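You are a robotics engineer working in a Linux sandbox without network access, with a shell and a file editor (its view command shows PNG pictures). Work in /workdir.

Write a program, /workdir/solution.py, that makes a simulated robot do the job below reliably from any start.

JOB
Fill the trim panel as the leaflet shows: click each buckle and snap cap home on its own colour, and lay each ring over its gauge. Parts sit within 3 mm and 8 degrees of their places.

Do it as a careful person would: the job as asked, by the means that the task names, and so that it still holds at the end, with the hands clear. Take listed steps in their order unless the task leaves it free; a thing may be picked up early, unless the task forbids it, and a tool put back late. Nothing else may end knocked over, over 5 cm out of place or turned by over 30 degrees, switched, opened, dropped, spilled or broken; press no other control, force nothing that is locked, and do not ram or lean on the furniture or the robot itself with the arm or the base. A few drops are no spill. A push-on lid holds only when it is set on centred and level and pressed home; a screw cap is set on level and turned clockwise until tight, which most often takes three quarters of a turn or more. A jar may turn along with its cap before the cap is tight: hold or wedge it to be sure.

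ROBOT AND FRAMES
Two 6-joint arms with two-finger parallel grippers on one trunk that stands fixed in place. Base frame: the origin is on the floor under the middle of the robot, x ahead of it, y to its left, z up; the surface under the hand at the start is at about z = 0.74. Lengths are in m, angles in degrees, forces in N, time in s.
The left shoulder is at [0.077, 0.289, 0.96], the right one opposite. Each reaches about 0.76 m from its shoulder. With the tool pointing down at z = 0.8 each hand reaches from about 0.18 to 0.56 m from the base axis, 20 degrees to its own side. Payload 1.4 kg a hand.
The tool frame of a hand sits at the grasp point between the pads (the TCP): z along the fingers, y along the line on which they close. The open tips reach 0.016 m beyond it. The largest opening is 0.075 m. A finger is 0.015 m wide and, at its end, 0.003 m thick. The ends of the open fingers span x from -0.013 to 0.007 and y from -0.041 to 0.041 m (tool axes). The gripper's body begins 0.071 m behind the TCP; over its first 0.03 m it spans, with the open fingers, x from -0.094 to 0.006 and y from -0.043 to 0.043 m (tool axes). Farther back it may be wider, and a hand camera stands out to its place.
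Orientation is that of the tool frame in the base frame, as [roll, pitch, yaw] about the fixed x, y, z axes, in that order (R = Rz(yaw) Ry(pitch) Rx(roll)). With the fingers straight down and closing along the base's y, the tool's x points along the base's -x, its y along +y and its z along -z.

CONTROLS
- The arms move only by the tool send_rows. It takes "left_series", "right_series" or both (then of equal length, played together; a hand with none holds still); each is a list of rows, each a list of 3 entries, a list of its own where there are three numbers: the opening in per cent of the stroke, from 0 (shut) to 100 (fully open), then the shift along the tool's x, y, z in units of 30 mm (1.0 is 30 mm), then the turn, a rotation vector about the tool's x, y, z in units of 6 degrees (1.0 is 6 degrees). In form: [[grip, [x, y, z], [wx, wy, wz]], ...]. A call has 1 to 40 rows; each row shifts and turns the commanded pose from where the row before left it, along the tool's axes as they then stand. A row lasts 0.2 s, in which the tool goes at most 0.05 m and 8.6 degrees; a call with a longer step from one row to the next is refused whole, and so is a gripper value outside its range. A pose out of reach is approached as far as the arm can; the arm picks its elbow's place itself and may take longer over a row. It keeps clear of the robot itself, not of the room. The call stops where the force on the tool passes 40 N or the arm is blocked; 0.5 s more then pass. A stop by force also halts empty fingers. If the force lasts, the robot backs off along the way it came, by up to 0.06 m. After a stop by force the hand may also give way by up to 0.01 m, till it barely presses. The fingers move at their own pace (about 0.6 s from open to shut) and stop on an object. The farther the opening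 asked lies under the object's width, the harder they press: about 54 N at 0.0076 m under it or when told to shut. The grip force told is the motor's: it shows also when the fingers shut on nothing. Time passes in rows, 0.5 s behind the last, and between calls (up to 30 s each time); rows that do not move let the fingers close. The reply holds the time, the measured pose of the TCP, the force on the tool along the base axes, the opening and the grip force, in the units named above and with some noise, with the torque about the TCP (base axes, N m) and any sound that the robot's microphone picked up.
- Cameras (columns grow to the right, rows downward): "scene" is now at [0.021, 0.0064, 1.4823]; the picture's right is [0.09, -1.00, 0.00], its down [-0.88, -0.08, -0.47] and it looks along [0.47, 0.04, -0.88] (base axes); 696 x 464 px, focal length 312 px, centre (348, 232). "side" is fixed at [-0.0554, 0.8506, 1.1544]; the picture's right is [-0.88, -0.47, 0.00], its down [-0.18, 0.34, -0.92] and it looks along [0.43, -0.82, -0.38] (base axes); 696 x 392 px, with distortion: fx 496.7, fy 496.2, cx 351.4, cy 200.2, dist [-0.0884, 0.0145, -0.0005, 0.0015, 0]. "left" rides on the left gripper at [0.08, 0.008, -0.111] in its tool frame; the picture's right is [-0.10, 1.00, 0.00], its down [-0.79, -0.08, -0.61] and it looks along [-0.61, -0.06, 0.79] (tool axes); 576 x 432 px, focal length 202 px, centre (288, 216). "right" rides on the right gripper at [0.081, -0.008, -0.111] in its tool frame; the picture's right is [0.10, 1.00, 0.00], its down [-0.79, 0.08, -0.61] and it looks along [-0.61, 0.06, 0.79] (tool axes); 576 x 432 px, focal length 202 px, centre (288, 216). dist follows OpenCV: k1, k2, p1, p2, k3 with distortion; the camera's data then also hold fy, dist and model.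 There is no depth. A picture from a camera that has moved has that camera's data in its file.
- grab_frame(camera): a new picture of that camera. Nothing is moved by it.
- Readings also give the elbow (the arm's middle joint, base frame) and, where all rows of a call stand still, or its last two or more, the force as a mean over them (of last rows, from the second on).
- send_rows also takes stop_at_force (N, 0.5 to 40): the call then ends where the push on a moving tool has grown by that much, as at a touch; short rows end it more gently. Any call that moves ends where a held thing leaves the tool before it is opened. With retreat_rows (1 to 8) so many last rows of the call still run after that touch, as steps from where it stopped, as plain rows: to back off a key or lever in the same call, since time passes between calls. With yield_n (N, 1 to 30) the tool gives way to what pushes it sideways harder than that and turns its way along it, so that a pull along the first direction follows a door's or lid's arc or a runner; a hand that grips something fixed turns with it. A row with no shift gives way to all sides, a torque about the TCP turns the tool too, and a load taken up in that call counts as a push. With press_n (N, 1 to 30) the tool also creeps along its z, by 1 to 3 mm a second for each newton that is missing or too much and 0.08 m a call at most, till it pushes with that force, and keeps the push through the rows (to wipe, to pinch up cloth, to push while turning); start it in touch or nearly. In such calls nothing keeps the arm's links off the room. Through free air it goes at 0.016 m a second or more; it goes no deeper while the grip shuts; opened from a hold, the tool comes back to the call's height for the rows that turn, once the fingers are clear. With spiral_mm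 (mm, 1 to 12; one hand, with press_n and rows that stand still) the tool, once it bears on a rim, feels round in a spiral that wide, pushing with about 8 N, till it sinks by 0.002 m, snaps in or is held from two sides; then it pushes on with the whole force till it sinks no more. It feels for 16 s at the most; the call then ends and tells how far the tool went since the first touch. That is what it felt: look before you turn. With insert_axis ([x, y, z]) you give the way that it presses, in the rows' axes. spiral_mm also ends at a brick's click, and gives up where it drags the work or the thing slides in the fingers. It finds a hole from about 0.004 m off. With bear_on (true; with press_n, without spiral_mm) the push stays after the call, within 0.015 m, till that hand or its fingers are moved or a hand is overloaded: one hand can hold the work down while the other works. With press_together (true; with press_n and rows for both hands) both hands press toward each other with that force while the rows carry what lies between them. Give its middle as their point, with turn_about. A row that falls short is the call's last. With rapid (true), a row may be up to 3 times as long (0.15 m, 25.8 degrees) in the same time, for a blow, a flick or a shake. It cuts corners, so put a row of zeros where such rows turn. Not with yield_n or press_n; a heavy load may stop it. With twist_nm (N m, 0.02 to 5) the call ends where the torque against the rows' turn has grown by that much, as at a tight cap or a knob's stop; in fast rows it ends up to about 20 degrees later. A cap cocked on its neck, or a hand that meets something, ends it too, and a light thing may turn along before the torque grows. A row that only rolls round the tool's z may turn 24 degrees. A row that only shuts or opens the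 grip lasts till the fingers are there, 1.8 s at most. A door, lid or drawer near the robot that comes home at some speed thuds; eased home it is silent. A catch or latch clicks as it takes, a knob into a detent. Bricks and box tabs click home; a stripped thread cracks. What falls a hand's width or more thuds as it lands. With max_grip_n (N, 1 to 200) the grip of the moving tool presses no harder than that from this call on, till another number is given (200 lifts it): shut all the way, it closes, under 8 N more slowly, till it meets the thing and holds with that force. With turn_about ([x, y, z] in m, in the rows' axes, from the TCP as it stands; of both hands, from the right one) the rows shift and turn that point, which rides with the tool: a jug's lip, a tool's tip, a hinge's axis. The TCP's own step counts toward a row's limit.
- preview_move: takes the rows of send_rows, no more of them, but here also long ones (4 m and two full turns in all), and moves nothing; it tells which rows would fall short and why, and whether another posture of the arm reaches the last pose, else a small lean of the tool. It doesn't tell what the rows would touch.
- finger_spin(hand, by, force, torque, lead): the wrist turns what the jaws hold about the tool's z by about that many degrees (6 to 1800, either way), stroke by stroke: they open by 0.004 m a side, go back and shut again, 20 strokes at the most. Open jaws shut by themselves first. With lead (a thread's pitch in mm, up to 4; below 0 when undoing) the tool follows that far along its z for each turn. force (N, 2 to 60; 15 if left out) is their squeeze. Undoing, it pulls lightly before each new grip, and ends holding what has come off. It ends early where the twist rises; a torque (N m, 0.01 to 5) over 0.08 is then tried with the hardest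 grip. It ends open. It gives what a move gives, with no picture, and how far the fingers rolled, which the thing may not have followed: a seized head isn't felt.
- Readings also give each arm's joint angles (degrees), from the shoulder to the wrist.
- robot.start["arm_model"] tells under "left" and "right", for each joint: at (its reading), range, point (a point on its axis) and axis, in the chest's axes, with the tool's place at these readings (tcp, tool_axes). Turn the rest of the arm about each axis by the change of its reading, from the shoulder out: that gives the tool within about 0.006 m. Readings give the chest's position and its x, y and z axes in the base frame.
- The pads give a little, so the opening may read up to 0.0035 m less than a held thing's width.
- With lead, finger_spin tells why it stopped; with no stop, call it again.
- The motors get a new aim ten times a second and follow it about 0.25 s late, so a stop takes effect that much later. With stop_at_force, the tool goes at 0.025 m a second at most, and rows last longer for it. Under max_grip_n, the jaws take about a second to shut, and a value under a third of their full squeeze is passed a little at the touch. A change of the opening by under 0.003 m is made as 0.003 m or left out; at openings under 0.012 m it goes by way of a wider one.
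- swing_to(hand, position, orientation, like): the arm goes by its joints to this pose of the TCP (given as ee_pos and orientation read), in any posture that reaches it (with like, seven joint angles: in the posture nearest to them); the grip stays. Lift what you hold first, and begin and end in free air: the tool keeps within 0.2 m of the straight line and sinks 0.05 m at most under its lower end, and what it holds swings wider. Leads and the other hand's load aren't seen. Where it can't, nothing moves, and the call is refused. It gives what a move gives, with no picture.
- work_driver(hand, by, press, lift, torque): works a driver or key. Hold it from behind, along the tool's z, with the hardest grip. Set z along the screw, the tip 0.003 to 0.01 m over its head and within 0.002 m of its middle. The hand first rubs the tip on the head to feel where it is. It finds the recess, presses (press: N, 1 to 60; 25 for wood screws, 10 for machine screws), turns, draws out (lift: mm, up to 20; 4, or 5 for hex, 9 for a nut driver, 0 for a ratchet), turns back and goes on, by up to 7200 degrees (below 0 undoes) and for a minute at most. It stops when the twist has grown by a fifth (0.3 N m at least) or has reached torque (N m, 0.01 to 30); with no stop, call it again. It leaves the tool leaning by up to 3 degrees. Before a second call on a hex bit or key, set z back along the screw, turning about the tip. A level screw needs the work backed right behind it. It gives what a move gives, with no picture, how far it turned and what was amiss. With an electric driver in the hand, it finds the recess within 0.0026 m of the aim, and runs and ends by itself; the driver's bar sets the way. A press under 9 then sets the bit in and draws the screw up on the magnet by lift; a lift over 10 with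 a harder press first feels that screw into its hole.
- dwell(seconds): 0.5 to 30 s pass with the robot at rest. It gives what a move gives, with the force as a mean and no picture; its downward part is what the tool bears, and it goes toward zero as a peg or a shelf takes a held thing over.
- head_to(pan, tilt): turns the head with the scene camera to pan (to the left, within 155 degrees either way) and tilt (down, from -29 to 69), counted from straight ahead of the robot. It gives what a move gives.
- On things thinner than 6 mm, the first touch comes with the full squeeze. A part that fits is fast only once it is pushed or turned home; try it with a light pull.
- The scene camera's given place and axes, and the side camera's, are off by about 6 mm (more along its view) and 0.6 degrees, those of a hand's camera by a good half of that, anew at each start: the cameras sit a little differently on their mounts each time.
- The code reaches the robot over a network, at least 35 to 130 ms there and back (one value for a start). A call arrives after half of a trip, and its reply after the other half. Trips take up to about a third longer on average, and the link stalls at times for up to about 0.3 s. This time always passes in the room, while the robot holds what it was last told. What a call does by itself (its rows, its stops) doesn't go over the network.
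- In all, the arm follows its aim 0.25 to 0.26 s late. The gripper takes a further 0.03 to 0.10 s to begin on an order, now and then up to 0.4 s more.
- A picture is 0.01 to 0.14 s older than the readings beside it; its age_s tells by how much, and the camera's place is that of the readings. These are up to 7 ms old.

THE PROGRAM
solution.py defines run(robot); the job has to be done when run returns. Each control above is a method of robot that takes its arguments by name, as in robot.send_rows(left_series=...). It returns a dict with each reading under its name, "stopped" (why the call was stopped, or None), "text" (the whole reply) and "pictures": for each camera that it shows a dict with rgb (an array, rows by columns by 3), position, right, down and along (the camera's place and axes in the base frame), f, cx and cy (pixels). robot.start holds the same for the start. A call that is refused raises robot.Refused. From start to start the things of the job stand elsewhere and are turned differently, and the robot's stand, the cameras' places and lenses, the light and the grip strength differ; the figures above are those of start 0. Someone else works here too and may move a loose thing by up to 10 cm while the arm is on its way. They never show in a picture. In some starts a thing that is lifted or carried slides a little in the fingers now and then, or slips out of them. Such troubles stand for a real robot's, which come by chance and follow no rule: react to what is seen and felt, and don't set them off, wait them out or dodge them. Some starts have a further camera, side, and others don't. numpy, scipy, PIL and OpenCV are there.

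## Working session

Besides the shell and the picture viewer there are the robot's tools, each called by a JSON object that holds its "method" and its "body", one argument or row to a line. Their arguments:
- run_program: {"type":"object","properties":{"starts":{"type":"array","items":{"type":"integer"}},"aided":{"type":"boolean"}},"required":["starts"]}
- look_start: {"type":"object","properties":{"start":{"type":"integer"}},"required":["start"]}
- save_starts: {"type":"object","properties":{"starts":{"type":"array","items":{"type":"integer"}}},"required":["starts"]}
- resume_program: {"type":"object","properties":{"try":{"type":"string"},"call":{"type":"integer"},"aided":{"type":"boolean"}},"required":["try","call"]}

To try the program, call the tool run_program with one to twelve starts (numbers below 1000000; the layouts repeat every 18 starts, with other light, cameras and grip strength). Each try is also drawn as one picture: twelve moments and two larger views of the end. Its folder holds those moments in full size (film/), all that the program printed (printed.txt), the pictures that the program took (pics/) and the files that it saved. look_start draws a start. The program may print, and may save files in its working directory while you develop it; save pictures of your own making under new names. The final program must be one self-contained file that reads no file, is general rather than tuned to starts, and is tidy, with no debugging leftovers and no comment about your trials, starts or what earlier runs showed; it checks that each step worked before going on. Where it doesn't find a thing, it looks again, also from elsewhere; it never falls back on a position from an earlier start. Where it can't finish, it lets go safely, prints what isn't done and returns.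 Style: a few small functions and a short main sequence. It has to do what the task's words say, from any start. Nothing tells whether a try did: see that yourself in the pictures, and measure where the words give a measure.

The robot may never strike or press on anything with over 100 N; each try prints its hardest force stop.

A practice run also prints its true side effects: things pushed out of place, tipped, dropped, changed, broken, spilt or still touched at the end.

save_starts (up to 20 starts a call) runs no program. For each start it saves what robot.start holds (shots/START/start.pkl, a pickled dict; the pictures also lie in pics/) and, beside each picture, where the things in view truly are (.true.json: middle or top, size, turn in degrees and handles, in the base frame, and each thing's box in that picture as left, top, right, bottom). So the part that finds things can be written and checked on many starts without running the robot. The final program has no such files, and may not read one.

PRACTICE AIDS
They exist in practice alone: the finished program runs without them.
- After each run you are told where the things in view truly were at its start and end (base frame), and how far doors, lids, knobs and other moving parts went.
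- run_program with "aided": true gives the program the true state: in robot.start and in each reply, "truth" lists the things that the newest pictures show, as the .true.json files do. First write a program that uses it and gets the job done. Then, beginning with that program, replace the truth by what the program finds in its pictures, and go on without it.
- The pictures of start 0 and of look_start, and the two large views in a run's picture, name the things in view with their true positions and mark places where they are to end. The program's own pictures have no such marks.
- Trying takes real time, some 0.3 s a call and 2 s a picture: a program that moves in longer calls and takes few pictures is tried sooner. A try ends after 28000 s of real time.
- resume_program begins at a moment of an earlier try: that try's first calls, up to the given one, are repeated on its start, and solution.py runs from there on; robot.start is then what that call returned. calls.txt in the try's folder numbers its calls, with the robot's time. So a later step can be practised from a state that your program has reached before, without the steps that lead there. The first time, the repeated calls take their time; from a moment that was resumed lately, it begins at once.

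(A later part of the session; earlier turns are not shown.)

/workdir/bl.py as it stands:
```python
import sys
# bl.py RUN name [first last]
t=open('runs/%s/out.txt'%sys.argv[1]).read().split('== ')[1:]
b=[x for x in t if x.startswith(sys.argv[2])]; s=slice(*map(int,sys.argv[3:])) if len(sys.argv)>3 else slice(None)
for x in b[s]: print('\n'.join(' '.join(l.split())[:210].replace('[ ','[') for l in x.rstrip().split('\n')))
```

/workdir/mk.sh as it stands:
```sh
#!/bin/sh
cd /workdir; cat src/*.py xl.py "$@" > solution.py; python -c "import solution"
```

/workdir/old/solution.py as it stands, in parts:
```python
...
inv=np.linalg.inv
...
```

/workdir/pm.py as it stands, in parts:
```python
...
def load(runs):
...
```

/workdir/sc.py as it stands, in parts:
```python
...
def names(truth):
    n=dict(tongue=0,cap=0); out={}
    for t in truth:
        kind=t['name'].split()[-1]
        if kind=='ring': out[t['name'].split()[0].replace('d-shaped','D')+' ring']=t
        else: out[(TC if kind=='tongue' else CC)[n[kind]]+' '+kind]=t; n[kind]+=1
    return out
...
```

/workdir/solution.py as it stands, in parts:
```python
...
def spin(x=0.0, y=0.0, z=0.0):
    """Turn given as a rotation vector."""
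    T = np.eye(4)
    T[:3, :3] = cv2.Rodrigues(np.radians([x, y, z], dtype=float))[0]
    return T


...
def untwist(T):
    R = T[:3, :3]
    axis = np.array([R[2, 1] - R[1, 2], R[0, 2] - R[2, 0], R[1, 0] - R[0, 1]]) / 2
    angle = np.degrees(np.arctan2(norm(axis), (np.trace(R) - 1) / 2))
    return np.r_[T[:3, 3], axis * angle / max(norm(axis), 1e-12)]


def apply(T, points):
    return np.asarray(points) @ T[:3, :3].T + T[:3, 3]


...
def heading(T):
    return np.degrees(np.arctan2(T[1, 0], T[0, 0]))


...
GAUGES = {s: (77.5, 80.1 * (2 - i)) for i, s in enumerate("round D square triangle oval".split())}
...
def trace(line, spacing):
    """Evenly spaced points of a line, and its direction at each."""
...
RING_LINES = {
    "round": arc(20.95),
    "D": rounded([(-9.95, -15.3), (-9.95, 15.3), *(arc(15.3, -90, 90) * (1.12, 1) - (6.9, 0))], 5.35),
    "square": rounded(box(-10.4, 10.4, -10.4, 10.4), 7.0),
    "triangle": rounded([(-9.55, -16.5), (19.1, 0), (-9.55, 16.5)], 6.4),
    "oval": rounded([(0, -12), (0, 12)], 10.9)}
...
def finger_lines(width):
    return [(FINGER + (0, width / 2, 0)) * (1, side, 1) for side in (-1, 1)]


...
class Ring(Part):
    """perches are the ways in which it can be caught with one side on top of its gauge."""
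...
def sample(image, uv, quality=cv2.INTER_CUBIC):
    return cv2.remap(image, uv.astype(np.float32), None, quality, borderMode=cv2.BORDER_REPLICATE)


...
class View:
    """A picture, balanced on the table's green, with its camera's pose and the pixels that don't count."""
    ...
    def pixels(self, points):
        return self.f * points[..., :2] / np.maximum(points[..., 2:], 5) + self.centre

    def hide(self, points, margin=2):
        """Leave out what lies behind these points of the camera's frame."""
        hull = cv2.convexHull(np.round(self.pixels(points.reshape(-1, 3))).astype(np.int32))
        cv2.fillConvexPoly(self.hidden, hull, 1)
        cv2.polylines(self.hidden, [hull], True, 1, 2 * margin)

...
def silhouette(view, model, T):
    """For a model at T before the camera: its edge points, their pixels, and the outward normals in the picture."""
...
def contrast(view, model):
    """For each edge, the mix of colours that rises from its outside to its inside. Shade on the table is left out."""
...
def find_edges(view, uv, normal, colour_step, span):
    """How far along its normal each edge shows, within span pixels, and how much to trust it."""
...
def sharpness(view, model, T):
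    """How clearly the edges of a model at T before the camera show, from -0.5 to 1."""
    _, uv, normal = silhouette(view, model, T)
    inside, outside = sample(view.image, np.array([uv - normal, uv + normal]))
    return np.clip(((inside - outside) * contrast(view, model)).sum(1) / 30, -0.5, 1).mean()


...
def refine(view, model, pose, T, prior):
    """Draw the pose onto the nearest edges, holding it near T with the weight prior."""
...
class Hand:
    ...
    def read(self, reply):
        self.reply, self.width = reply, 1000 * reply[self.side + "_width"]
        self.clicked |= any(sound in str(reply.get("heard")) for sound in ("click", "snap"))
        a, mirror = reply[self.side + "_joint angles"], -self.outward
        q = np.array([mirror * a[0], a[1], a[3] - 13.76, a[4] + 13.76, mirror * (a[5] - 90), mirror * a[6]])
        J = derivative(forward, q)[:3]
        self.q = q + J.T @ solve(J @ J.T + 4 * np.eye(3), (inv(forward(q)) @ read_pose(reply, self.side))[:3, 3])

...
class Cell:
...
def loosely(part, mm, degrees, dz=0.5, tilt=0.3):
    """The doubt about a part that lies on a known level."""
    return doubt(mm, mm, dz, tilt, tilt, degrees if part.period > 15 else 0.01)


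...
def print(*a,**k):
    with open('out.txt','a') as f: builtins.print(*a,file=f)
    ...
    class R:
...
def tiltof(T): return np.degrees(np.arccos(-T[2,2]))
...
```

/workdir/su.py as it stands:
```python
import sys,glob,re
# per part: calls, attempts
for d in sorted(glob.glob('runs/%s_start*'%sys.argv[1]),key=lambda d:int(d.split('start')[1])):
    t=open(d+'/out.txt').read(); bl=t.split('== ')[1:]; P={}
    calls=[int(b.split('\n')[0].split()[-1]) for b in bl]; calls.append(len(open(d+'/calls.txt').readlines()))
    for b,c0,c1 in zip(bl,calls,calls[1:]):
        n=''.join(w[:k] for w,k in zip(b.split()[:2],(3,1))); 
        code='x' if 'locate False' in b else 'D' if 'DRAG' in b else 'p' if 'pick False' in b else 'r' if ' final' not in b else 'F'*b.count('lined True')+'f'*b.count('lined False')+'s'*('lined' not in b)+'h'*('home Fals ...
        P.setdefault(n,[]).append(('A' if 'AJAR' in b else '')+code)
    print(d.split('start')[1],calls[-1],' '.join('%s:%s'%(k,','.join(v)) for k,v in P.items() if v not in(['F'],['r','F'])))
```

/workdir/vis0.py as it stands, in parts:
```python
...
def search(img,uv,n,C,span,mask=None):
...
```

View /workdir/v/a.png

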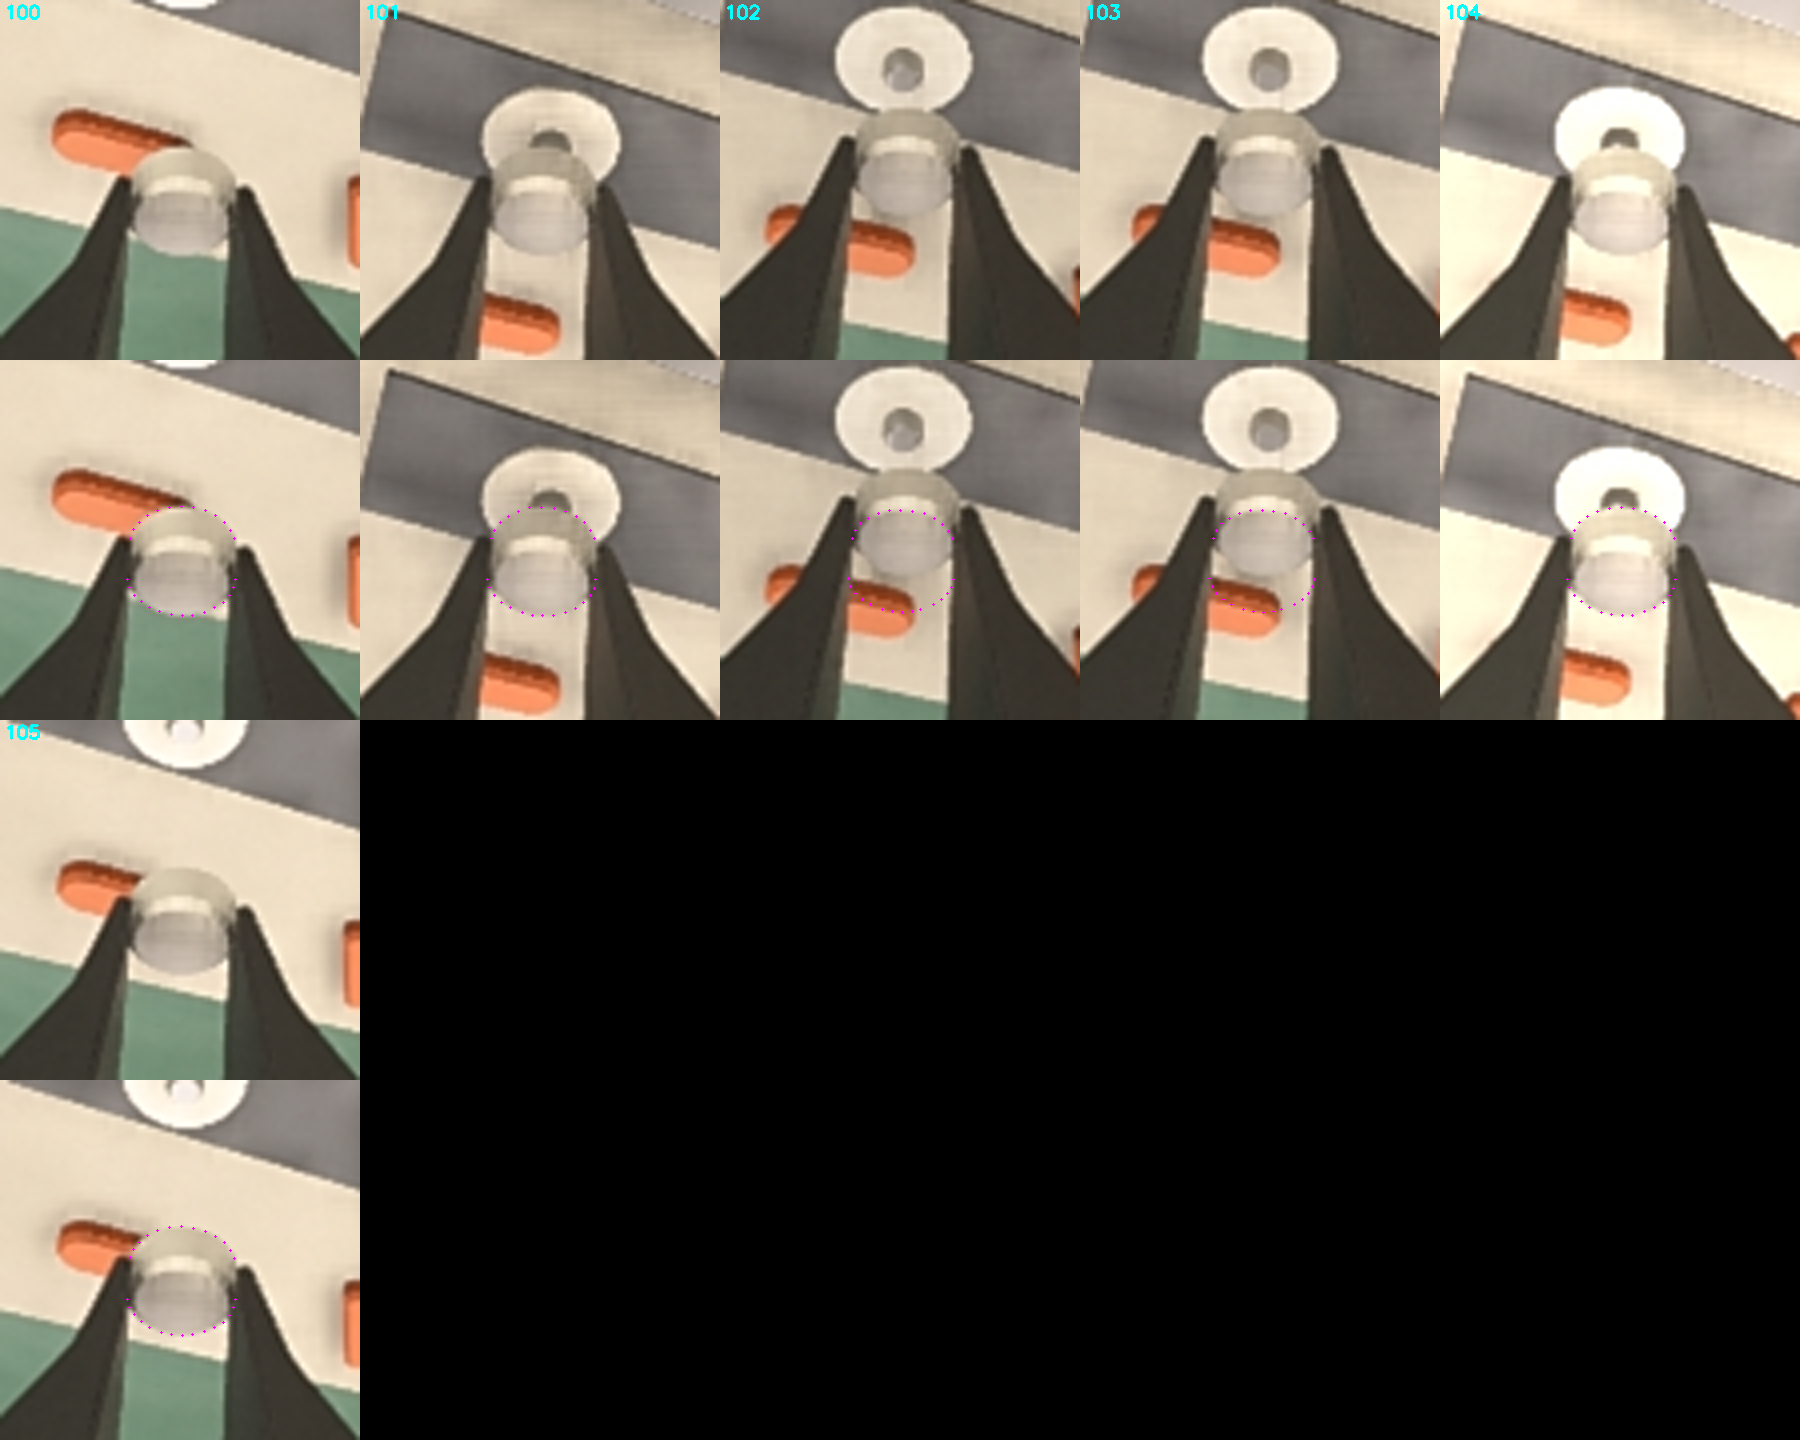

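```bash
cd /workdir && cat > rg.py <<'EOF'
import sys,glob,re,pickle
from solution import *
for d in sorted(sum([glob.glob('runs/%s_start*'%r) for r in sys.argv[1:]],[]),key=lambda d:int(d.split('start')[1])):
    t=open(d+'/out.txt').read(); bl=t.split('== ')[1:]
    _,L,M=pickle.load(open(d+'/log.pkl','rb'))
    calls=[int(b.split('\n')[0].split()[-1]) for b in bl]+[99999]
    for b,c0,c1 in zip(bl,calls,calls[1:]):
        if ' ring' not in b[:16] or 'pick' not in b or 'locate True' not in b: continue
        P=np.array(re.search(r'locate True \[(.*?)\]',b).group(1).split(),float)
        if P[2]>0: continue
        ms=[m for m in M if c0<m['call']<=c1]; i=[k for k,m in enumerate(ms) if m['reply'][m['side']+'_gripper_force']>20]
        if not i: continue
        m=ms[i[0]]; a=ms[i[0]-1]; s=m['side']; w=1000*a['reply'][s+'_width']; T=a['pose']
        zs=[apply(T,(5,k*w/2,16.3))[2]+8 for k in (-1,1)]; z2=[apply(m['pose'],(5,k*23,16.3))[2]+8 for k in (-1,1)]
        print(d[5:],b[:5],s[0],'tilt %.0f'%tiltof(T),'turn %.0f'%(heading(T@spin(y=180))-np.degrees(np.arctan2(T[1,3]-L[0]['base'][1,3]*(s=='left')-(L[4]['base'][1,3])*(s=='right'),T[0,3]-L[0]['base'][0,3]))),'n',i[0],'z',np.array(zs),np.array(z2),'F',np.array(a['reply'][s+'_wrist_force']),re.search(r'pick.*?(w \S+)',b).group(1),'LOST' if 'left the tool' in b else '')
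EOF
python rg.py 038 039 048
```

```text
038_start72 round l tilt 8 turn -1 n 13 z [ 0.2 -0.2] [-0.1 -0.3] F [-2.8  3.8  5.3] w 46.4/46.9 
038_start72 D rin l tilt 20 turn -1 n 12 z [0.9 0.6] [0.9 0.7] F [-4.3  4.5  5.3] w 46.1/46.3 
038_start73 round l tilt 37 turn -3 n 13 z [1.3 1.1] [1.4 1.2] F [-5.4  7.6  6.8] w 46.5/46.9 
038_start78 round l tilt 40 turn -3 n 31 z [0.3 0.1] [0.2 0.1] F [-3.4  4.3  6.9] w 46.5/46.9 
038_start78 D rin l tilt 46 turn 3 n 15 z [1.2 1.1] [1.1 0.9] F [-2.9  3.   6.5] w 45.8/46.5 LOST
038_start78 D rin l tilt 46 turn 24 n 15 z [1.5 1.8] [3.4 3.3] F [-4.7  4.5  6.8] w 44.1/46.5 
038_start80 round l tilt 40 turn 3 n 9 z [1.5 1.5] [1.4 1.4] F [-4.1  3.7  5.8] w 46.4/46.9 
038_start80 D rin l tilt 46 turn 24 n 9 z [2.2 1.8] [1.8 1.7] F [-2.4  2.2  4.7] w 46.1/46.7 
038_start85 round l tilt 38 turn -0 n 14 z [-0.1 -0.5] [-0.3 -0.6] F [-5.   6.1  7.5] w 46.5/46.9 
038_start85 D rin l tilt 44 turn 13 n 27 z [-0.8 -1.1] [-0.7 -0.9] F [-5.8  7.1  7.4] w 45.8/46.7 
038_start88 round l tilt 32 turn -4 n 15 z [0.9 0.1] [0.8 0.2] F [-4.8  6.4  6. ] w 46.6/46.9 
038_start88 D rin l tilt 32 turn 12 n 12 z [2. 2.] [1.4 1.2] F [-2.2  2.8  6.4] w 44.4/46.3 
038_start88 squar l tilt 36 turn -4 n 14 z [-0.5 -1.1] [-0.5 -1. ] F [-6.6 10.4  6.6] w 39.8/39.8 
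038_start88 trian l tilt 38 turn -2 n 13 z [3.2 2. ] [2.3 1.7] F [-1.3  2.1  6.8] w 35.0/46.4 
038_start88 trian l tilt 40 turn -60 n 14 z [1.5 1.5] [1.4 1.3] F [-3.9  4.3  5.8] w 45.6/46.4 
039_start90 round l tilt 8 turn -1 n 13 z [0.2 0.2] [-0.5 -0.7] F [-3.7  6.9  4.4] w 46.4/46.9 
039_start90 D rin l tilt 22 turn 2 n 11 z [1.4 1.7] [1.4 1.2] F [-2.9  5.7  5.8] w 46.5/46.3 
039_start91 round l tilt 36 turn -3 n 12 z [1.1 0.7] [1.1 0.8] F [-3.5  3.   7.4] w 46.2/46.9 
039_start93 round l tilt 20 turn -2 n 14 z [-0.3  0.4] [-0.7 -0.8] F [-4.9  9.   5.1] w 46.5/46.9 
039_start93 D rin l tilt 24 turn 16 n 33 z [0.5 0.8] [0.6 0.6] F [-2.5  5.   5.4] w 45.4/46.3 
039_start94 round l tilt 16 turn 12 n 22 z [0.5 0.7] [0.6 0.5] F [-3.6  6.6  4.6] w 46.6/46.9 
039_start94 D rin l tilt 22 turn 15 n 13 z [0.8 0.5] [0.8 0.5] F [-4.   8.3  4.9] w 46.2/46.3 
039_start94 squar l tilt 28 turn -2 n 32 z [1.  1.2] [1.5 1.3] F [-2.8  5.8  6. ] w 39.6/39.8 
039_start95 round l tilt 34 turn 0 n 12 z [1.3 1. ] [1.3 1.1] F [-2.3  2.4  7.2] w 46.3/46.9 
039_start95 D rin l tilt 39 turn 15 n 13 z [4.2 3.5] [3.9 3.4] F [-4.2  6.6  5.5] w 44.2/46.3 
039_start96 round l tilt 40 turn -1 n 11 z [1.9 2. ] [1.9 1.7] F [-3.9  4.1  6.7] w 46.4/46.9 
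039_start96 D rin l tilt 46 turn 13 n 15 z [3.4 2.7] [3.1 2.6] F [-5.3  8.8  6.2] w 45.9/46.7 LOST
039_start97 round l tilt 22 turn 3 n 8 z [1.7 1.7] [1.4 1.4] F [-3.   3.1  5.9] w 46.5/46.9 
039_start97 D rin l tilt 24 turn 16 n 14 z [1.3 1.3] [1.3 1.1] F [-4.4  7.3  6.4] w 46.2/46.3 
039_start97 squar l tilt 32 turn 1 n 13 z [1.6 1.3] [1.6 1.1] F [-4.7  6.5  5.7] w 39.6/39.8 
039_start98 D rin l tilt 46 turn 15 n 23 z [-0.3 -0.4] [-0.  -0.2] F [-5.   7.3  6.4] w 45.9/46.7 
039_start99 round l tilt 44 turn -2 n 13 z [0.8 0.2] [0.9 0.4] F [-4.9  3.9  7.5] w 46.6/46.9 
039_start100 round l tilt 20 turn -1 n 15 z [1.2 1.2] [0.4 0.2] F [-4.7  8.4  4.9] w 46.4/46.9 
039_start100 D rin l tilt 24 turn 18 n 20 z [1.  0.1] [0.7 0.4] F [-3.6  7.1  5.3] w 46.1/46.3 
039_start101 round l tilt 28 turn -0 n 11 z [2.7 2.6] [2.  1.8] F [-4.7  7.1  6.2] w 46.6/46.9 
048_start102 round l tilt 6 turn -13 n 10 z [0.  0.1] [-0.  -0.1] F [-2.   2.5  4.9] w 46.4/46.9 
048_start103 round l tilt 38 turn 1 n 9 z [0.5 0.6] [0.5 0.5] F [-3.9  3.3  6.4] w 46.5/46.9 
048_start103 D rin l tilt 44 turn 15 n 14 z [ 0.7 -0.3] [ 0.  -0.6] F [-3.4  3.4  5.8] w 46.0/46.7 
048_start104 round l tilt 22 turn 2 n 10 z [1.4 1. ] [0.7 0.5] F [-2.2  1.9  7.1] w 46.5/46.9 
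048_start104 D rin l tilt 24 turn 16 n 13 z [2.3 2.7] [2.8 2.8] F [-2.9  6.2  5.7] w 44.2/46.3 
048_start104 squar l tilt 32 turn 0 n 21 z [1.5 2. ] [1.  1.2] F [-3.8  6.9  6.8] w 39.8/39.8 
048_start105 round l tilt 38 turn 2 n 17 z [0.6 0.6] [0.6 0.3] F [-4.8  5.2  6.5] w 46.4/46.9 
048_start105 D rin l tilt 40 turn 23 n 14 z [0.9 0.8] [2.1 1.8] F [-6.1 10.6  5.6] w 44.0/46.3 
048_start105 squar l tilt 46 turn -4 n 34 z [1.4 1.5] [1.1 1. ] F [-5.2  4.3  6. ] w 39.8/39.8 
048_start106 round l tilt 30 turn -6 n 14 z [2.2 1.3] [2.1 1.5] F [-4.7  4.   5.7] w 46.5/46.9 
048_start106 D rin l tilt 30 turn 26 n 42 z [0.5 0.6] [0.6 0.6] F [-4.1  6.6  6. ] w 45.3/46.3 
048_start106 squar l tilt 36 turn -5 n 15 z [1. 1.] [1.  0.8] F [-3.6  4.7  6.2] w 39.6/39.8 
048_start106 trian l tilt 38 turn -1 n 13 z [1.5 0.5] [1.4 0.7] F [-7.5 10.4  6.4] w 45.6/46.4 
048_start107 round l tilt 20 turn -1 n 12 z [2.2 1.5] [1.2 0.7] F [-5.8  9.   4.9] w 46.5/46.9 
048_start107 D rin l tilt 24 turn 15 n 16 z [2.3 1.8] [2.  1.7] F [-4.1  7.7  5.2] w 45.8/46.3 
048_start109 round l tilt 36 turn -1 n 13 z [0.4 0.2] [0.4 0.2] F [-4.5  4.1  7.6] w 46.5/46.9 
048_start114 round l tilt 40 turn -0 n 11 z [1.9 2.1] [2.  1.9] F [-5.7  5.2  6.8] w 46.2/46.9 
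048_start114 D rin l tilt 46 turn 14 n 31 z [2.1 1.8] [9.6 9. ] F [-3.4  6.1  7. ] w 35.2/46.7 LOST
048_start114 D rin l tilt 46 turn 29 n 13 z [1.4 1.1] [1.8 1.5] F [-3.7  6.6  6.4] w 44.0/46.5 
048_start116 round l tilt 40 turn 0 n 12 z [1.5 1.6] [1.5 1.4] F [-5.8  5.3  7.2] w 46.6/46.9 
048_start116 D rin l tilt 46 turn 13 n 19 z [3.2 2.4] [3.  2.5] F [-6.6  9.4  6.9] w 45.8/46.7 
048_start117 round l tilt 44 turn 1 n 14 z [1.7 1.6] [1.5 1.3] F [-6.1  6.9  7.5] w 46.2/46.9 
048_start119 round l tilt 28 turn 1 n 16 z [2.7 2.6] [2.4 2.1] F [-2.6  5.8  5.8] w 46.5/46.9 
```

```bash
cd /workdir && cat hs2.py; echo ------; cat he4.py; ls -la *.pkl; nproc; free -g | head -2
```

```text
# add samples of later runs -> home2.pkl
from solution import *
import glob,re,sys
NM=dict(round='round ring',D='d-shaped ring',square='square ring',triangle='triangle ring',oval='oval ring')
S=[s for s in pickle.load(open('home.pkl','rb')) if s['z']==70]
for d in sorted(sum([glob.glob('runs/%s_start*'%r) for r in sys.argv[1:]],[])):
    _,L,M=pickle.load(open(d+'/log.pkl','rb'))
    ck=sorted(glob.glob(d+'/ck*'))[0]; p=pickle.load(open(ck,'rb'))['panel']; P=(round((p[0,3]-445)/50)*50+445,round(p[1,3]/50)*50)
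    for i,l in enumerate(L):
        if l['tag']:
            s=l['tag'][1].split()[0]; t=[t for t in l['pic']['truth'] if t['name']==NM[s]]
            if not t: print('none',d,i); continue
            t=t[0]; c=1000*np.array(t['centre'])-(*P,748); yaw=t['yaw']+90
            T=shift(*c[:2],c[2]-2.8)@spin(z=yaw)@shift(-dict(triangle=4.3).get(s,0))
            S.append(dict(run=d.split('start')[1],i=i,shape=s,z=70,T=T,off=T[:3,3]-(*GAUGES[s],0),yaw=yaw,tilt=t['tilt'],home=c[2]<4.2 and t['tilt']<2,l={k:l[k] for k in('pose','mount','width')},pic={**l['pic'],'truth':None},ps=l['fits'][0][2]))
pickle.dump(S,open('home2.pkl','wb')); print(len(S),sum(s['home'] for s in S))
------
from solution import *
S=pickle.load(open('home2.pkl','rb')); R={s:Ring(s) for s in GAUGES}; O=[]
def view_of(s):
    v=View(s['pic'],s['l']['pose'])
    for line in finger_lines(s['l']['width']): v.hide(apply(inv(s['l']['mount']),line),3)
    v.hidden[280:,130:460]=1; return v
if __name__=='__main__':
  for s in S:
    view=view_of(s); part=R[s['shape']]; gauge, fits = inv(view.pose) @ part.goal, []
    for seat in [np.eye(4), *part.perches]:
        slack = loosely(part, 1.2, 4, 0.4, 1.5) if seat[2, 3] else loosely(part, 1, 2.8, 0.4, 0.5)
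        score, (pose, _, share) = refine(view, part.model, gauge @ seat, gauge @ seat, inv(slack))
        fits.append((score,sharpness(view, part.model, pose),share,*untwist(inv(gauge)@pose)))
    red, green, _ = sample(view.image, view.pixels(apply(gauge, part.gauge_top))[None])[0].T
    O.append((np.array(fits),np.mean(red > 1.22 * green + 3)))
  pickle.dump(O,open('he4.pkl','wb'))
  for sh in GAUGES:
    for home in (True,False):
        print(sh,home,' '.join('%s/%d:%d,%d'%(s['run'],s['i'],100*(lambda x:x[0]-x[1:].max())(f[:,0]+.35*f[:,1]),100*t) for s,(f,t) in zip(S,O) if s['shape']==sh and s['home']==home and ((lambda x:x[0]-x[1:].max())(f[:,0]+.35*f[:,1])<0.05 or t<0.98 if home else t>0.93)), sum(s['shape']==sh and s['home']==home for s in S))
-rw-r--r-- 1 agent agent      8442 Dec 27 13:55 T0.pkl
-rw-r--r-- 1 agent agent      8741 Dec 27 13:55 T1.pkl
-rw-r--r-- 1 agent agent     13730 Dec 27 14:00 cams.pkl
-rw-r--r-- 1 agent agent   1152271 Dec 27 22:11 he2.pkl
-rw-r--r-- 1 agent agent    552269 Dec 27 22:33 he4.pkl
-rw-r--r-- 1 agent agent 550767693 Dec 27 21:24 held.pkl
-rw-r--r-- 1 agent agent 244437252 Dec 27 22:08 home.pkl
-rw-r--r-- 1 agent agent 169690779 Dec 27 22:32 home2.pkl
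-rw-r--r-- 1 agent agent 235278674 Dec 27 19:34 ringset.pkl
2
               total        used        free      shared  buff/cache   available
Mem:               3           0           0           0           2           3
```

```bash
cd /workdir && rm -f held.pkl ringset.pkl && cat > hs3.py <<'EOF'
from solution import *
import glob,re,sys
NM=dict(round='round ring',D='d-shaped ring',square='square ring',triangle='triangle ring',oval='oval ring')
S=[]
for d in sorted(sum([glob.glob('runs/%s_start*'%r) for r in sys.argv[1:]],[])):
    _,L,M=pickle.load(open(d+'/log.pkl','rb'))
    ck=sorted(glob.glob(d+'/ck*'))[0]; p=pickle.load(open(ck,'rb'))['panel']; P=(round((p[0,3]-445)/50)*50+445,round(p[1,3]/50)*50)
    for i,l in enumerate(L):
        if l['tag']:
            s0=l['tag'][1].split()[0]; names=list(NM); k=names.index(s0); G=[]
            for s in names[k:k+2]:
                t=[t for t in l['pic']['truth'] if t['name']==NM[s]]; kind='none'
                if t:
                    t=t[0]; c=1000*np.array(t['centre'])-(*P,748); off=norm(c[:2]-GAUGES[s])
                    kind='none' if off>45 else 'home' if c[2]<4.2 and t['tilt']<2 and off<7 else 'perch' if off<14 else 'near'
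                if s==s0 or kind=='none': G.append((s,kind,s==s0))
            ok,png=cv2.imencode('.png',l['pic']['rgb'])
            S.append(dict(run=d[5:8]+'_'+d.split('start')[1],i=i,G=G,l={k:l[k] for k in('pose','mount','width')},pic={**l['pic'],'truth':None,'rgb':png}))
pickle.dump(S,open('home3.pkl','wb'))
import collections; print(collections.Counter(g for s in S for g in s['G']))
EOF
./mk.sh; python hs3.py 038 039 048 051; cat > he7.py <<'EOF'
from solution import *
S=pickle.load(open('home3.pkl','rb')); R={s:Ring(s) for s in GAUGES}; O=[]
def view_of(s):
    v=View({**s['pic'],'rgb':cv2.imdecode(s['pic']['rgb'],1)},s['l']['pose'])
    for line in finger_lines(s['l']['width']): v.hide(apply(inv(s['l']['mount']),line),3)
    v.hidden[280:,130:460]=1; return v
if __name__=='__main__':
  for s in S:
   view=view_of(s)
   for sh,kind,own in s['G']:
    part=R[sh]; gauge, fits = inv(view.pose) @ part.goal, []
    n=len(trace(RING_LINES[sh],3.2)[0]); outer=tuple(a[:n] for a in part.laid_model)
    for seat in [np.eye(4), *part.perches]:
        slack = loosely(part, 1.2, 4, 0.4, 1.5) if seat[2, 3] else loosely(part, 1, 2.8, 0.4, 0.5)
        score, (pose, _, share) = refine(view, part.laid_model, gauge @ seat, gauge @ seat, inv(slack))
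        _,uv,nn=silhouette(view,outer,pose); off,tr,vis=find_edges(view,uv,nn,contrast(view,outer),2)
        fits.append((score,sharpness(view, part.laid_model, pose),share,sharpness(view,outer,pose),((abs(off)<.8)&(tr>.1)).sum()/max(vis.sum(),1),vis.mean(),*untwist(inv(gauge)@pose)))
    red, green, _ = sample(view.image, view.pixels(apply(gauge, part.gauge_top))[None])[0].T
    O.append((s['run'],s['i'],sh,kind,own,np.array(fits),np.mean(red > 1.22 * green + 3)))
  pickle.dump(O,open('he7.pkl','wb'))
EOF
time python he7.py; cat > he8.py <<'EOF'
import pickle,numpy as np
np.set_printoptions(precision=2,suppress=True,linewidth=200)
O=pickle.load(open('he7.pkl','rb'))
for sh in 'round D square triangle oval'.split():
  for kind in ('home','perch','near','none'):
    X=[]
    for r,i,s,k,own,f,t in O:
        if s==sh and k==kind:
            sc=f[:,0]+.35*f[:,1]; sc[0]-=9*(t<.96); b=sc.argmax()
            if f[b,5]>.8: X.append((b==0,*f[b,[2,1,3,4]]))
    X=np.array(X)
    if len(X): print(sh,kind,len(X),'flat %.2f'%X[:,0].mean(),*['%s %s'%(n,np.percentile(X[:,j+1],[0,10,90,100])) for j,n in enumerate(('share','sharp','osharp','oshare'))])
EOF
python he8.py
```

```text
Counter({('triangle', 'none', False): 84, ('oval', 'none', False): 60, ('D', 'none', False): 59, ('square', 'home', True): 53, ('square', 'none', False): 52, ('triangle', 'home', True): 40, ('oval', 'home', True): 39, ('D', 'home', True): 37, ('round', 'home', True): 36, ('square', 'none', True): 19, ('round', 'none', True): 16, ('oval', 'perch', True): 13, ('square', 'perch', True): 12, ('triangle', 'none', True): 11, ('triangle', 'perch', True): 9, ('D', 'none', True): 8, ('round', 'perch', True): 7, ('D', 'perch', True): 7, ('oval', 'none', True): 6})
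round home 36 flat 0.97 share [0.61 0.78 0.97 0.98] sharp [0.43 0.7  0.96 0.99] osharp [0.42 0.5  0.95 1.  ] oshare [0.54 0.76 0.98 0.98]
round perch 7 flat 0.00 share [0.65 0.75 0.93 0.95] sharp [0.77 0.8  0.95 0.97] osharp [0.63 0.66 0.94 0.95] oshare [0.71 0.81 0.95 0.95]
round none 13 flat 0.15 share [0.29 0.34 0.47 0.49] sharp [-0.03  0.12  0.25  0.25] osharp [-0.3  -0.28 -0.06  0.05] oshare [0.   0.   0.17 0.22]
D home 37 flat 0.97 share [0.57 0.72 0.89 0.93] sharp [-0.03  0.5   0.87  0.91] osharp [0.13 0.48 0.92 0.98] oshare [0.32 0.68 0.92 0.97]
D perch 7 flat 0.00 share [0.68 0.7  0.86 0.86] sharp [0.49 0.49 0.84 0.85] osharp [0.45 0.45 0.76 0.78] oshare [0.61 0.65 0.87 0.92]
D none 52 flat 0.67 share [0.26 0.29 0.43 0.89] sharp [-0.24 -0.22  0.06  0.72] osharp [-0.16 -0.14  0.16  0.68] oshare [0.   0.   0.29 0.82]
square home 53 flat 0.98 share [0.7  0.97 1.   1.  ] sharp [0.89 1.   1.   1.  ] osharp [0.89 1.   1.   1.  ] oshare [0.72 0.97 1.   1.  ]
square perch 12 flat 0.00 share [0.53 0.6  1.   1.  ] sharp [0.47 0.73 1.   1.  ] osharp [0.47 0.73 1.   1.  ] oshare [0.53 0.6  1.   1.  ]
square none 65 flat 0.31 share [0.3  0.4  0.67 1.  ] sharp [-0.09  0.14  0.52  1.  ] osharp [-0.09  0.14  0.52  1.  ] oshare [0.3  0.4  0.65 1.  ]
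triangle home 40 flat 0.95 share [0.61 0.73 0.92 0.95] sharp [0.51 0.66 0.95 0.98] osharp [0.31 0.43 0.91 0.97] oshare [0.52 0.64 0.93 1.  ]
triangle perch 9 flat 0.00 share [0.81 0.82 0.95 0.95] sharp [0.72 0.72 0.99 0.99] osharp [0.56 0.57 0.99 0.99] oshare [0.75 0.75 0.96 0.98]
triangle none 85 flat 0.60 share [0.3  0.37 0.5  0.62] sharp [-0.03  0.06  0.32  0.44] osharp [-0.3  -0.26  0.13  0.34] oshare [0.   0.02 0.3  0.55]
oval home 39 flat 1.00 share [0.74 0.78 0.95 0.99] sharp [0.02 0.59 0.89 0.93] osharp [0.06 0.48 0.85 0.98] oshare [0.56 0.67 0.94 1.  ]
oval perch 13 flat 0.08 share [0.72 0.74 0.87 0.93] sharp [0.18 0.38 0.82 0.89] osharp [0.19 0.37 0.7  0.89] oshare [0.56 0.62 0.86 0.86]
oval none 30 flat 0.50 share [0.33 0.35 0.48 0.88] sharp [-0.25 -0.2   0.05  0.78] osharp [-0.14 -0.13  0.18  0.6 ] oshare [0.   0.   0.36 0.78]
real	2m24.664s
user	2m24.303s
sys	0m0.416s
```

```bash
cd /workdir && cat > he8.py <<'EOF'
import pickle,numpy as np
O=pickle.load(open('he7.pkl','rb'))
for r,i,s,k,own,f,t in O:
    sc=f[:,0]+.35*f[:,1]; sc[0]-=9*(t<.96); b=sc.argmax(); v=f[b,2]+.5*f[b,1]
    if f[b,5]>.8 and ((k=='none' and v>.68) or (k in('home','perch') and (v<.95 or (b==0)!=(k=='home')))): print(r,i,s,k,own,'flat' if b==0 else 'perch','%.2f  %.2f %.2f top %.2f'%(v,f[b,2],f[b,1],t), 'gap %.2f'%(f[0,0]+.35*f[0,1]-sc[1:].max()))
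EOF
python he8.py | sort -k4,4 -k3,3
```

```text
048_116 137 D home True perch 0.55  0.57 -0.03 top 0.34 gap 0.22
048_116 139 D home True flat 0.91  0.68 0.44 top 1.00 gap 0.36
039_95 163 oval home True flat 0.90  0.89 0.02 top 1.00 gap 0.17
048_117 128 round home True perch 0.83  0.61 0.43 top 0.00 gap 0.49
048_117 149 square home True perch 1.35  0.88 0.96 top 0.22 gap 0.14
038_85 82 triangle home True perch 1.09  0.76 0.65 top 0.86 gap 0.13
048_105 181 triangle home True perch 1.00  0.67 0.66 top 0.72 gap 0.19
051_120 224 D none True flat 1.26  0.89 0.72 top 1.00 gap 0.28
051_120 250 oval none True flat 1.26  0.88 0.78 top 1.00 gap 0.29
038_80 37 square none False flat 0.86  0.57 0.57 top 1.00 gap 0.10
038_80 44 square none False flat 0.78  0.47 0.61 top 1.00 gap 0.09
038_85 47 square none False perch 0.76  0.72 0.06 top 0.42 gap -0.29
038_85 54 square none False perch 0.79  0.55 0.47 top 0.76 gap -0.00
039_97 132 square none False flat 0.74  0.55 0.38 top 1.00 gap 0.18
048_106 128 square none False perch 0.74  0.53 0.44 top 1.00 gap -0.04
048_107 111 square none False flat 0.76  0.55 0.42 top 1.00 gap 0.08
048_114 137 square none False flat 0.76  0.50 0.52 top 1.00 gap 0.16
051_120 239 square none True flat 1.50  1.00 1.00 top 1.00 gap 0.20
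051_122 293 square none True perch 0.74  0.62 0.23 top 1.00 gap -0.11
051_122 297 square none True flat 0.75  0.55 0.40 top 1.00 gap 0.23
051_122 334 square none False perch 0.69  0.51 0.35 top 1.00 gap -0.03
051_124 278 square none False perch 0.68  0.50 0.37 top 1.00 gap -0.08
051_124 290 square none True perch 0.75  0.62 0.25 top 1.00 gap -0.10
051_125 243 square none False perch 0.77  0.65 0.23 top 1.00 gap -0.07
051_126 182 square none False perch 0.74  0.65 0.19 top 1.00 gap -0.23
051_129 456 square none True perch 0.72  0.53 0.38 top 1.00 gap -0.23
051_130 271 square none False perch 0.73  0.57 0.31 top 0.79 gap -0.22
051_130 288 square none True perch 0.81  0.57 0.48 top 0.68 gap -0.37
051_130 290 square none True perch 0.93  0.68 0.50 top 0.93 gap -0.02
051_130 292 square none True perch 1.10  0.82 0.55 top 0.89 gap -0.25
051_130 294 square none True perch 1.05  0.72 0.64 top 1.00 gap -0.22
051_130 296 square none True perch 1.13  0.85 0.56 top 1.00 gap -0.26
051_122 293 triangle none False perch 0.79  0.62 0.33 top 1.00 gap -0.03
051_124 290 triangle none False perch 0.82  0.60 0.44 top 1.00 gap -0.04
038_85 52 D perch True perch 0.93  0.68 0.49 top 0.73 gap -0.26
038_72 122 oval perch True perch 0.82  0.74 0.18 top 0.60 gap -0.38
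051_125 310 oval perch True flat 1.31  0.93 0.75 top 1.00 gap 0.19
038_80 53 square perch True perch 0.93  0.57 0.72 top 0.64 gap -0.06
038_80 54 square perch True perch 0.76  0.53 0.47 top 0.23 gap -0.45
```

```bash
cd /workdir && python su.py 051 | grep -E "^(122|124|129)" | cut -c1-900; python bl.py 051_start124 "white cap" | grep -v STOPPED | cut -c1-150 | head -12;  python bl.py 051_start124 "round ring" | cut -c1-150 | head -24
```

```text
122 2208 blub:fv,p,F!!! redb:F!! whib:F!!!!! greb:F!! blab:FF!! yelb:fv,FFF!! yelc:fv,F grec:fv,fv,FFv,FFFv,FFFv,FFFv,FFFv,FFFv redc:fv,p,p,p,p,F blac:fv,p,p,x,FFFv,x,x,F bluc:r,fv,r,F whic:x,x,x,x,p,x,x,p rour:x,x,x,x,x,x,x,x Dr:x,x,p,p,p,p,x,x squr:fh trir:Fh ovar:r,fh,F
124 2489 blub:F!!!! redb:F!! whib:FF!!!!!!!!!!!!!!! greb:fv,FF!! blab:F!! yelb:fv,p,x,x,x,r,F!! yelc:fv,r,F blac:fv,p,FFFv,x,p,p,p,x bluc:fv,FFF!!!!!!!!!!!!!!!v,FFF!!!!!!!!!!v,FFF!!!v,FFF!!!!!!!!!!!!!v,FFF!!!!v,FFFv,FFF!!!!!!v whic:x,p,x,x,x,p,x,x rour:x,x,x,x,x,x,p,p squr:x,x,x,D,D,x trir:x,x,x,x,p,p,x,x ovar:p,p,p,p,p,p,fh,p
129 3399 blub:F!!! redb:fv,x,x,x,x,F!!!v,FFFv,F!! whib:fv,F!! greb:F! blab:fv,x,x,x,p,FFFv,p,x yelb:F! yelc:r,fv,F grec:fv,FFF!!!!!!!!!v,FFFv,FFFv,FFFv,FFFv,FFFv,FFFv redc:fv,p,FFF!!!!v,FFFv,FFFv,FFFv,FFFv,FFFv blac:fv,p,p,f!v,x,x,x,p bluc:fv,x,x,x,p,p,p,p whic:fv,FFFv,p,FFFv,FFFv,FFFv,p,p rour:x,x,x,x,x,x,x,x Dr:p,p,p,p,p,p,p,p squr:x,x,x,x trir:fh,x,x,x,x ovar:p,p,p,p,p,p,p,p
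white cap call 1601
locate False [6. -14. 0. 0.] 216:84/32,44,65,53 34/32/31 31/30/27
white cap call 1609
locate True [-7.7 219.4 0. 0. ] 217:93/67,46,50 33/33/30 46/36
plan left cost 6 tilt 38 final
pick False w 34.4/19.5 218:100/39
white cap call 1620
locate False [-8. -220. 0. 0.] 219:89/60,36,52,32 35/33/32 47/42/40
white cap call 1628
locate False [-24. -68. 0. 0.] 220:85/42,21,60,60 33/32/31 36/30/22
white cap call 1636
locate False [18.4 -165.2 3. 0. ] 221:81/57,46,57,40 34/33/31 39/28/21
round ring call 1921
locate False [-200. 608. 6.5 0. ] 260:0/25,25,15,25 28/28/27 23/23/21
round ring call 1929
locate False [-198. -612. 6.5 0. ] 261:1/21,17,15,17 28/26/25 22/22/21
round ring call 1937
locate False [204. -208. -8. 0.] 262:89/66,34,34,71 27/27/26 25/21/20
round ring call 1945
home False [-1.9 3.3 2.6 -7.1 4.6 -0.3] 264 T[430, 131, 776] y-46.0 t9
nudged [-0.5 1.9 6.8] [10.8 -11.4 6. ]
home False None 266 T[430, 131, 776] y-46.0 t9
locate False [75.6 163.5 0. -0.6] 263:91/42,21,21,41 264:93/ 265:92/ 266:79/ 26/26/24 28/25/22
round ring call 1964
locate False [-200. -612. 6.5 0. ] 267:1/25,17,19,18 28/28/27 22/21/21
round ring call 1972
locate False [28. -224. -8. 0.] 268:91/41,24,24,29 28/27/27 32/25/22
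round ring call 2341
locate True [-172.5 -97.7 6.5 0. ] 330:66/70,70,43,37,71 33/29/28 36/32/30
plan left cost 2 tilt 30 final
pick False w 35.2/46.9 331:49/62 332:39/68 333:40/73 334:33/76
round ring call 2375
locate True [-185.5 -110.3 6.5 -0. ] 335:70/68,30,23,38,75 31/29/29 34/27/26
plan left cost 2 tilt 30 final
pick False w 35.2/46.9 336:54/73 337:34/68
```

View /workdir/runs/051_start124/film.png

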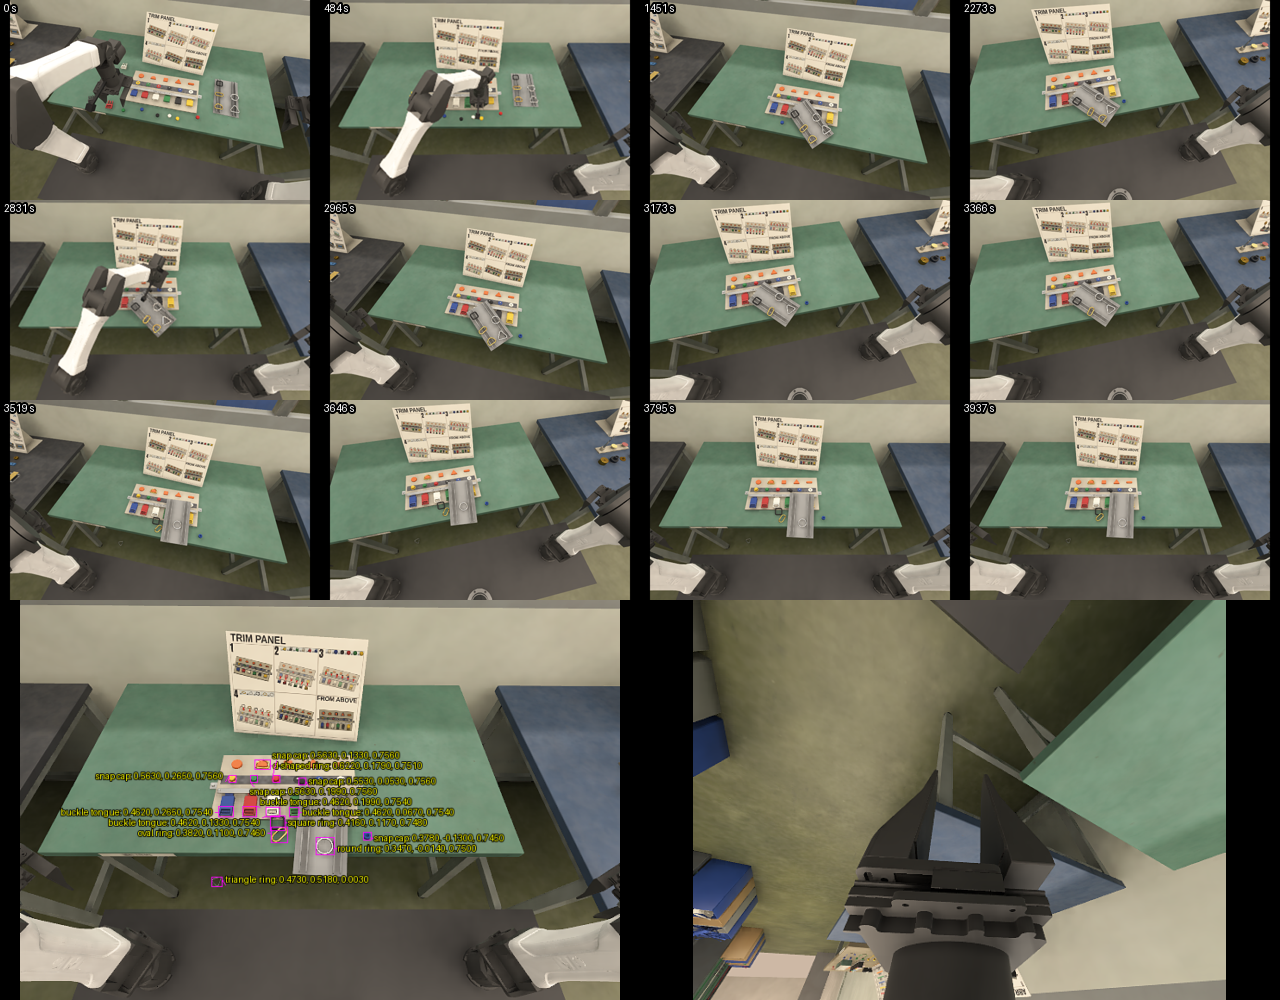

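```bash
cd /workdir && cat > tm.py <<'EOF'
import sys,pickle,numpy as np
# when did things truly move
_,L,M=pickle.load(open('runs/%s/log.pkl'%sys.argv[1],'rb')); last={}
for i,l in enumerate(L):
    for t in l['pic']['truth'] or []:
        if sys.argv[2] in t['name']:
            c=1000*np.array(t['centre']); k=t['name']
            if k not in last or np.linalg.norm(c-last[k][0])>15: print('pic',i,'call',l['call'],k,c,t['tilt'],'(last seen call %s)'%(last[k][1] if k in last else '-'))
            last[k]=(c,l['call'])
EOF
python tm.py 051_start124 ring | head -30
```

```text
pic 0 call 6 round ring [ 572. -318.  757.] 0 (last seen call -)
pic 0 call 6 d-shaped ring [ 492. -227.  757.] 0 (last seen call -)
pic 0 call 6 square ring [ 658. -232.  757.] 0 (last seen call -)
pic 0 call 6 triangle ring [ 493. -315.  757.] 0 (last seen call -)
pic 0 call 6 oval ring [ 575. -230.  757.] 0 (last seen call -)
pic 115 call 745 round ring [590. -20. 789.] 1 (last seen call 713)
pic 115 call 745 d-shaped ring [476.  17. 790.] 1 (last seen call 713)
pic 115 call 745 square ring [621.  97. 791.] 1 (last seen call 713)
pic 115 call 745 triangle ring [522. -58. 788.] 1 (last seen call 713)
pic 115 call 745 oval ring [534.  55. 791.] 1 (last seen call 713)
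pic 121 call 804 round ring [597. -13. 806.] 2 (last seen call 789)
pic 121 call 804 d-shaped ring [482.  22. 804.] 2 (last seen call 789)
pic 121 call 804 square ring [626. 104. 809.] 2 (last seen call 789)
pic 121 call 804 triangle ring [528. -53. 803.] 2 (last seen call 789)
pic 121 call 804 oval ring [540.  61. 806.] 2 (last seen call 789)
pic 122 call 807 round ring [591. -17. 777.] 1 (last seen call 804)
pic 122 call 807 d-shaped ring [476.  18. 779.] 1 (last seen call 804)
pic 122 call 807 square ring [620. 100. 777.] 1 (last seen call 804)
pic 122 call 807 triangle ring [522. -57. 779.] 1 (last seen call 804)
pic 122 call 807 oval ring [534.  57. 778.] 1 (last seen call 804)
pic 127 call 855 round ring [593. -14. 804.] 1 (last seen call 847)
pic 127 call 855 d-shaped ring [478.  21. 804.] 1 (last seen call 847)
pic 127 call 855 square ring [622. 103. 806.] 1 (last seen call 847)
pic 127 call 855 triangle ring [524. -54. 803.] 1 (last seen call 847)
pic 127 call 855 oval ring [536.  60. 805.] 1 (last seen call 847)
pic 128 call 858 round ring [590. -16. 777.] 1 (last seen call 855)
pic 128 call 858 d-shaped ring [475.  18. 780.] 1 (last seen call 855)
pic 128 call 858 square ring [619. 100. 777.] 1 (last seen call 855)
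pic 128 call 858 triangle ring [521. -56. 779.] 1 (last seen call 855)
pic 128 call 858 oval ring [532.  57. 778.] 1 (last seen call 855)
```

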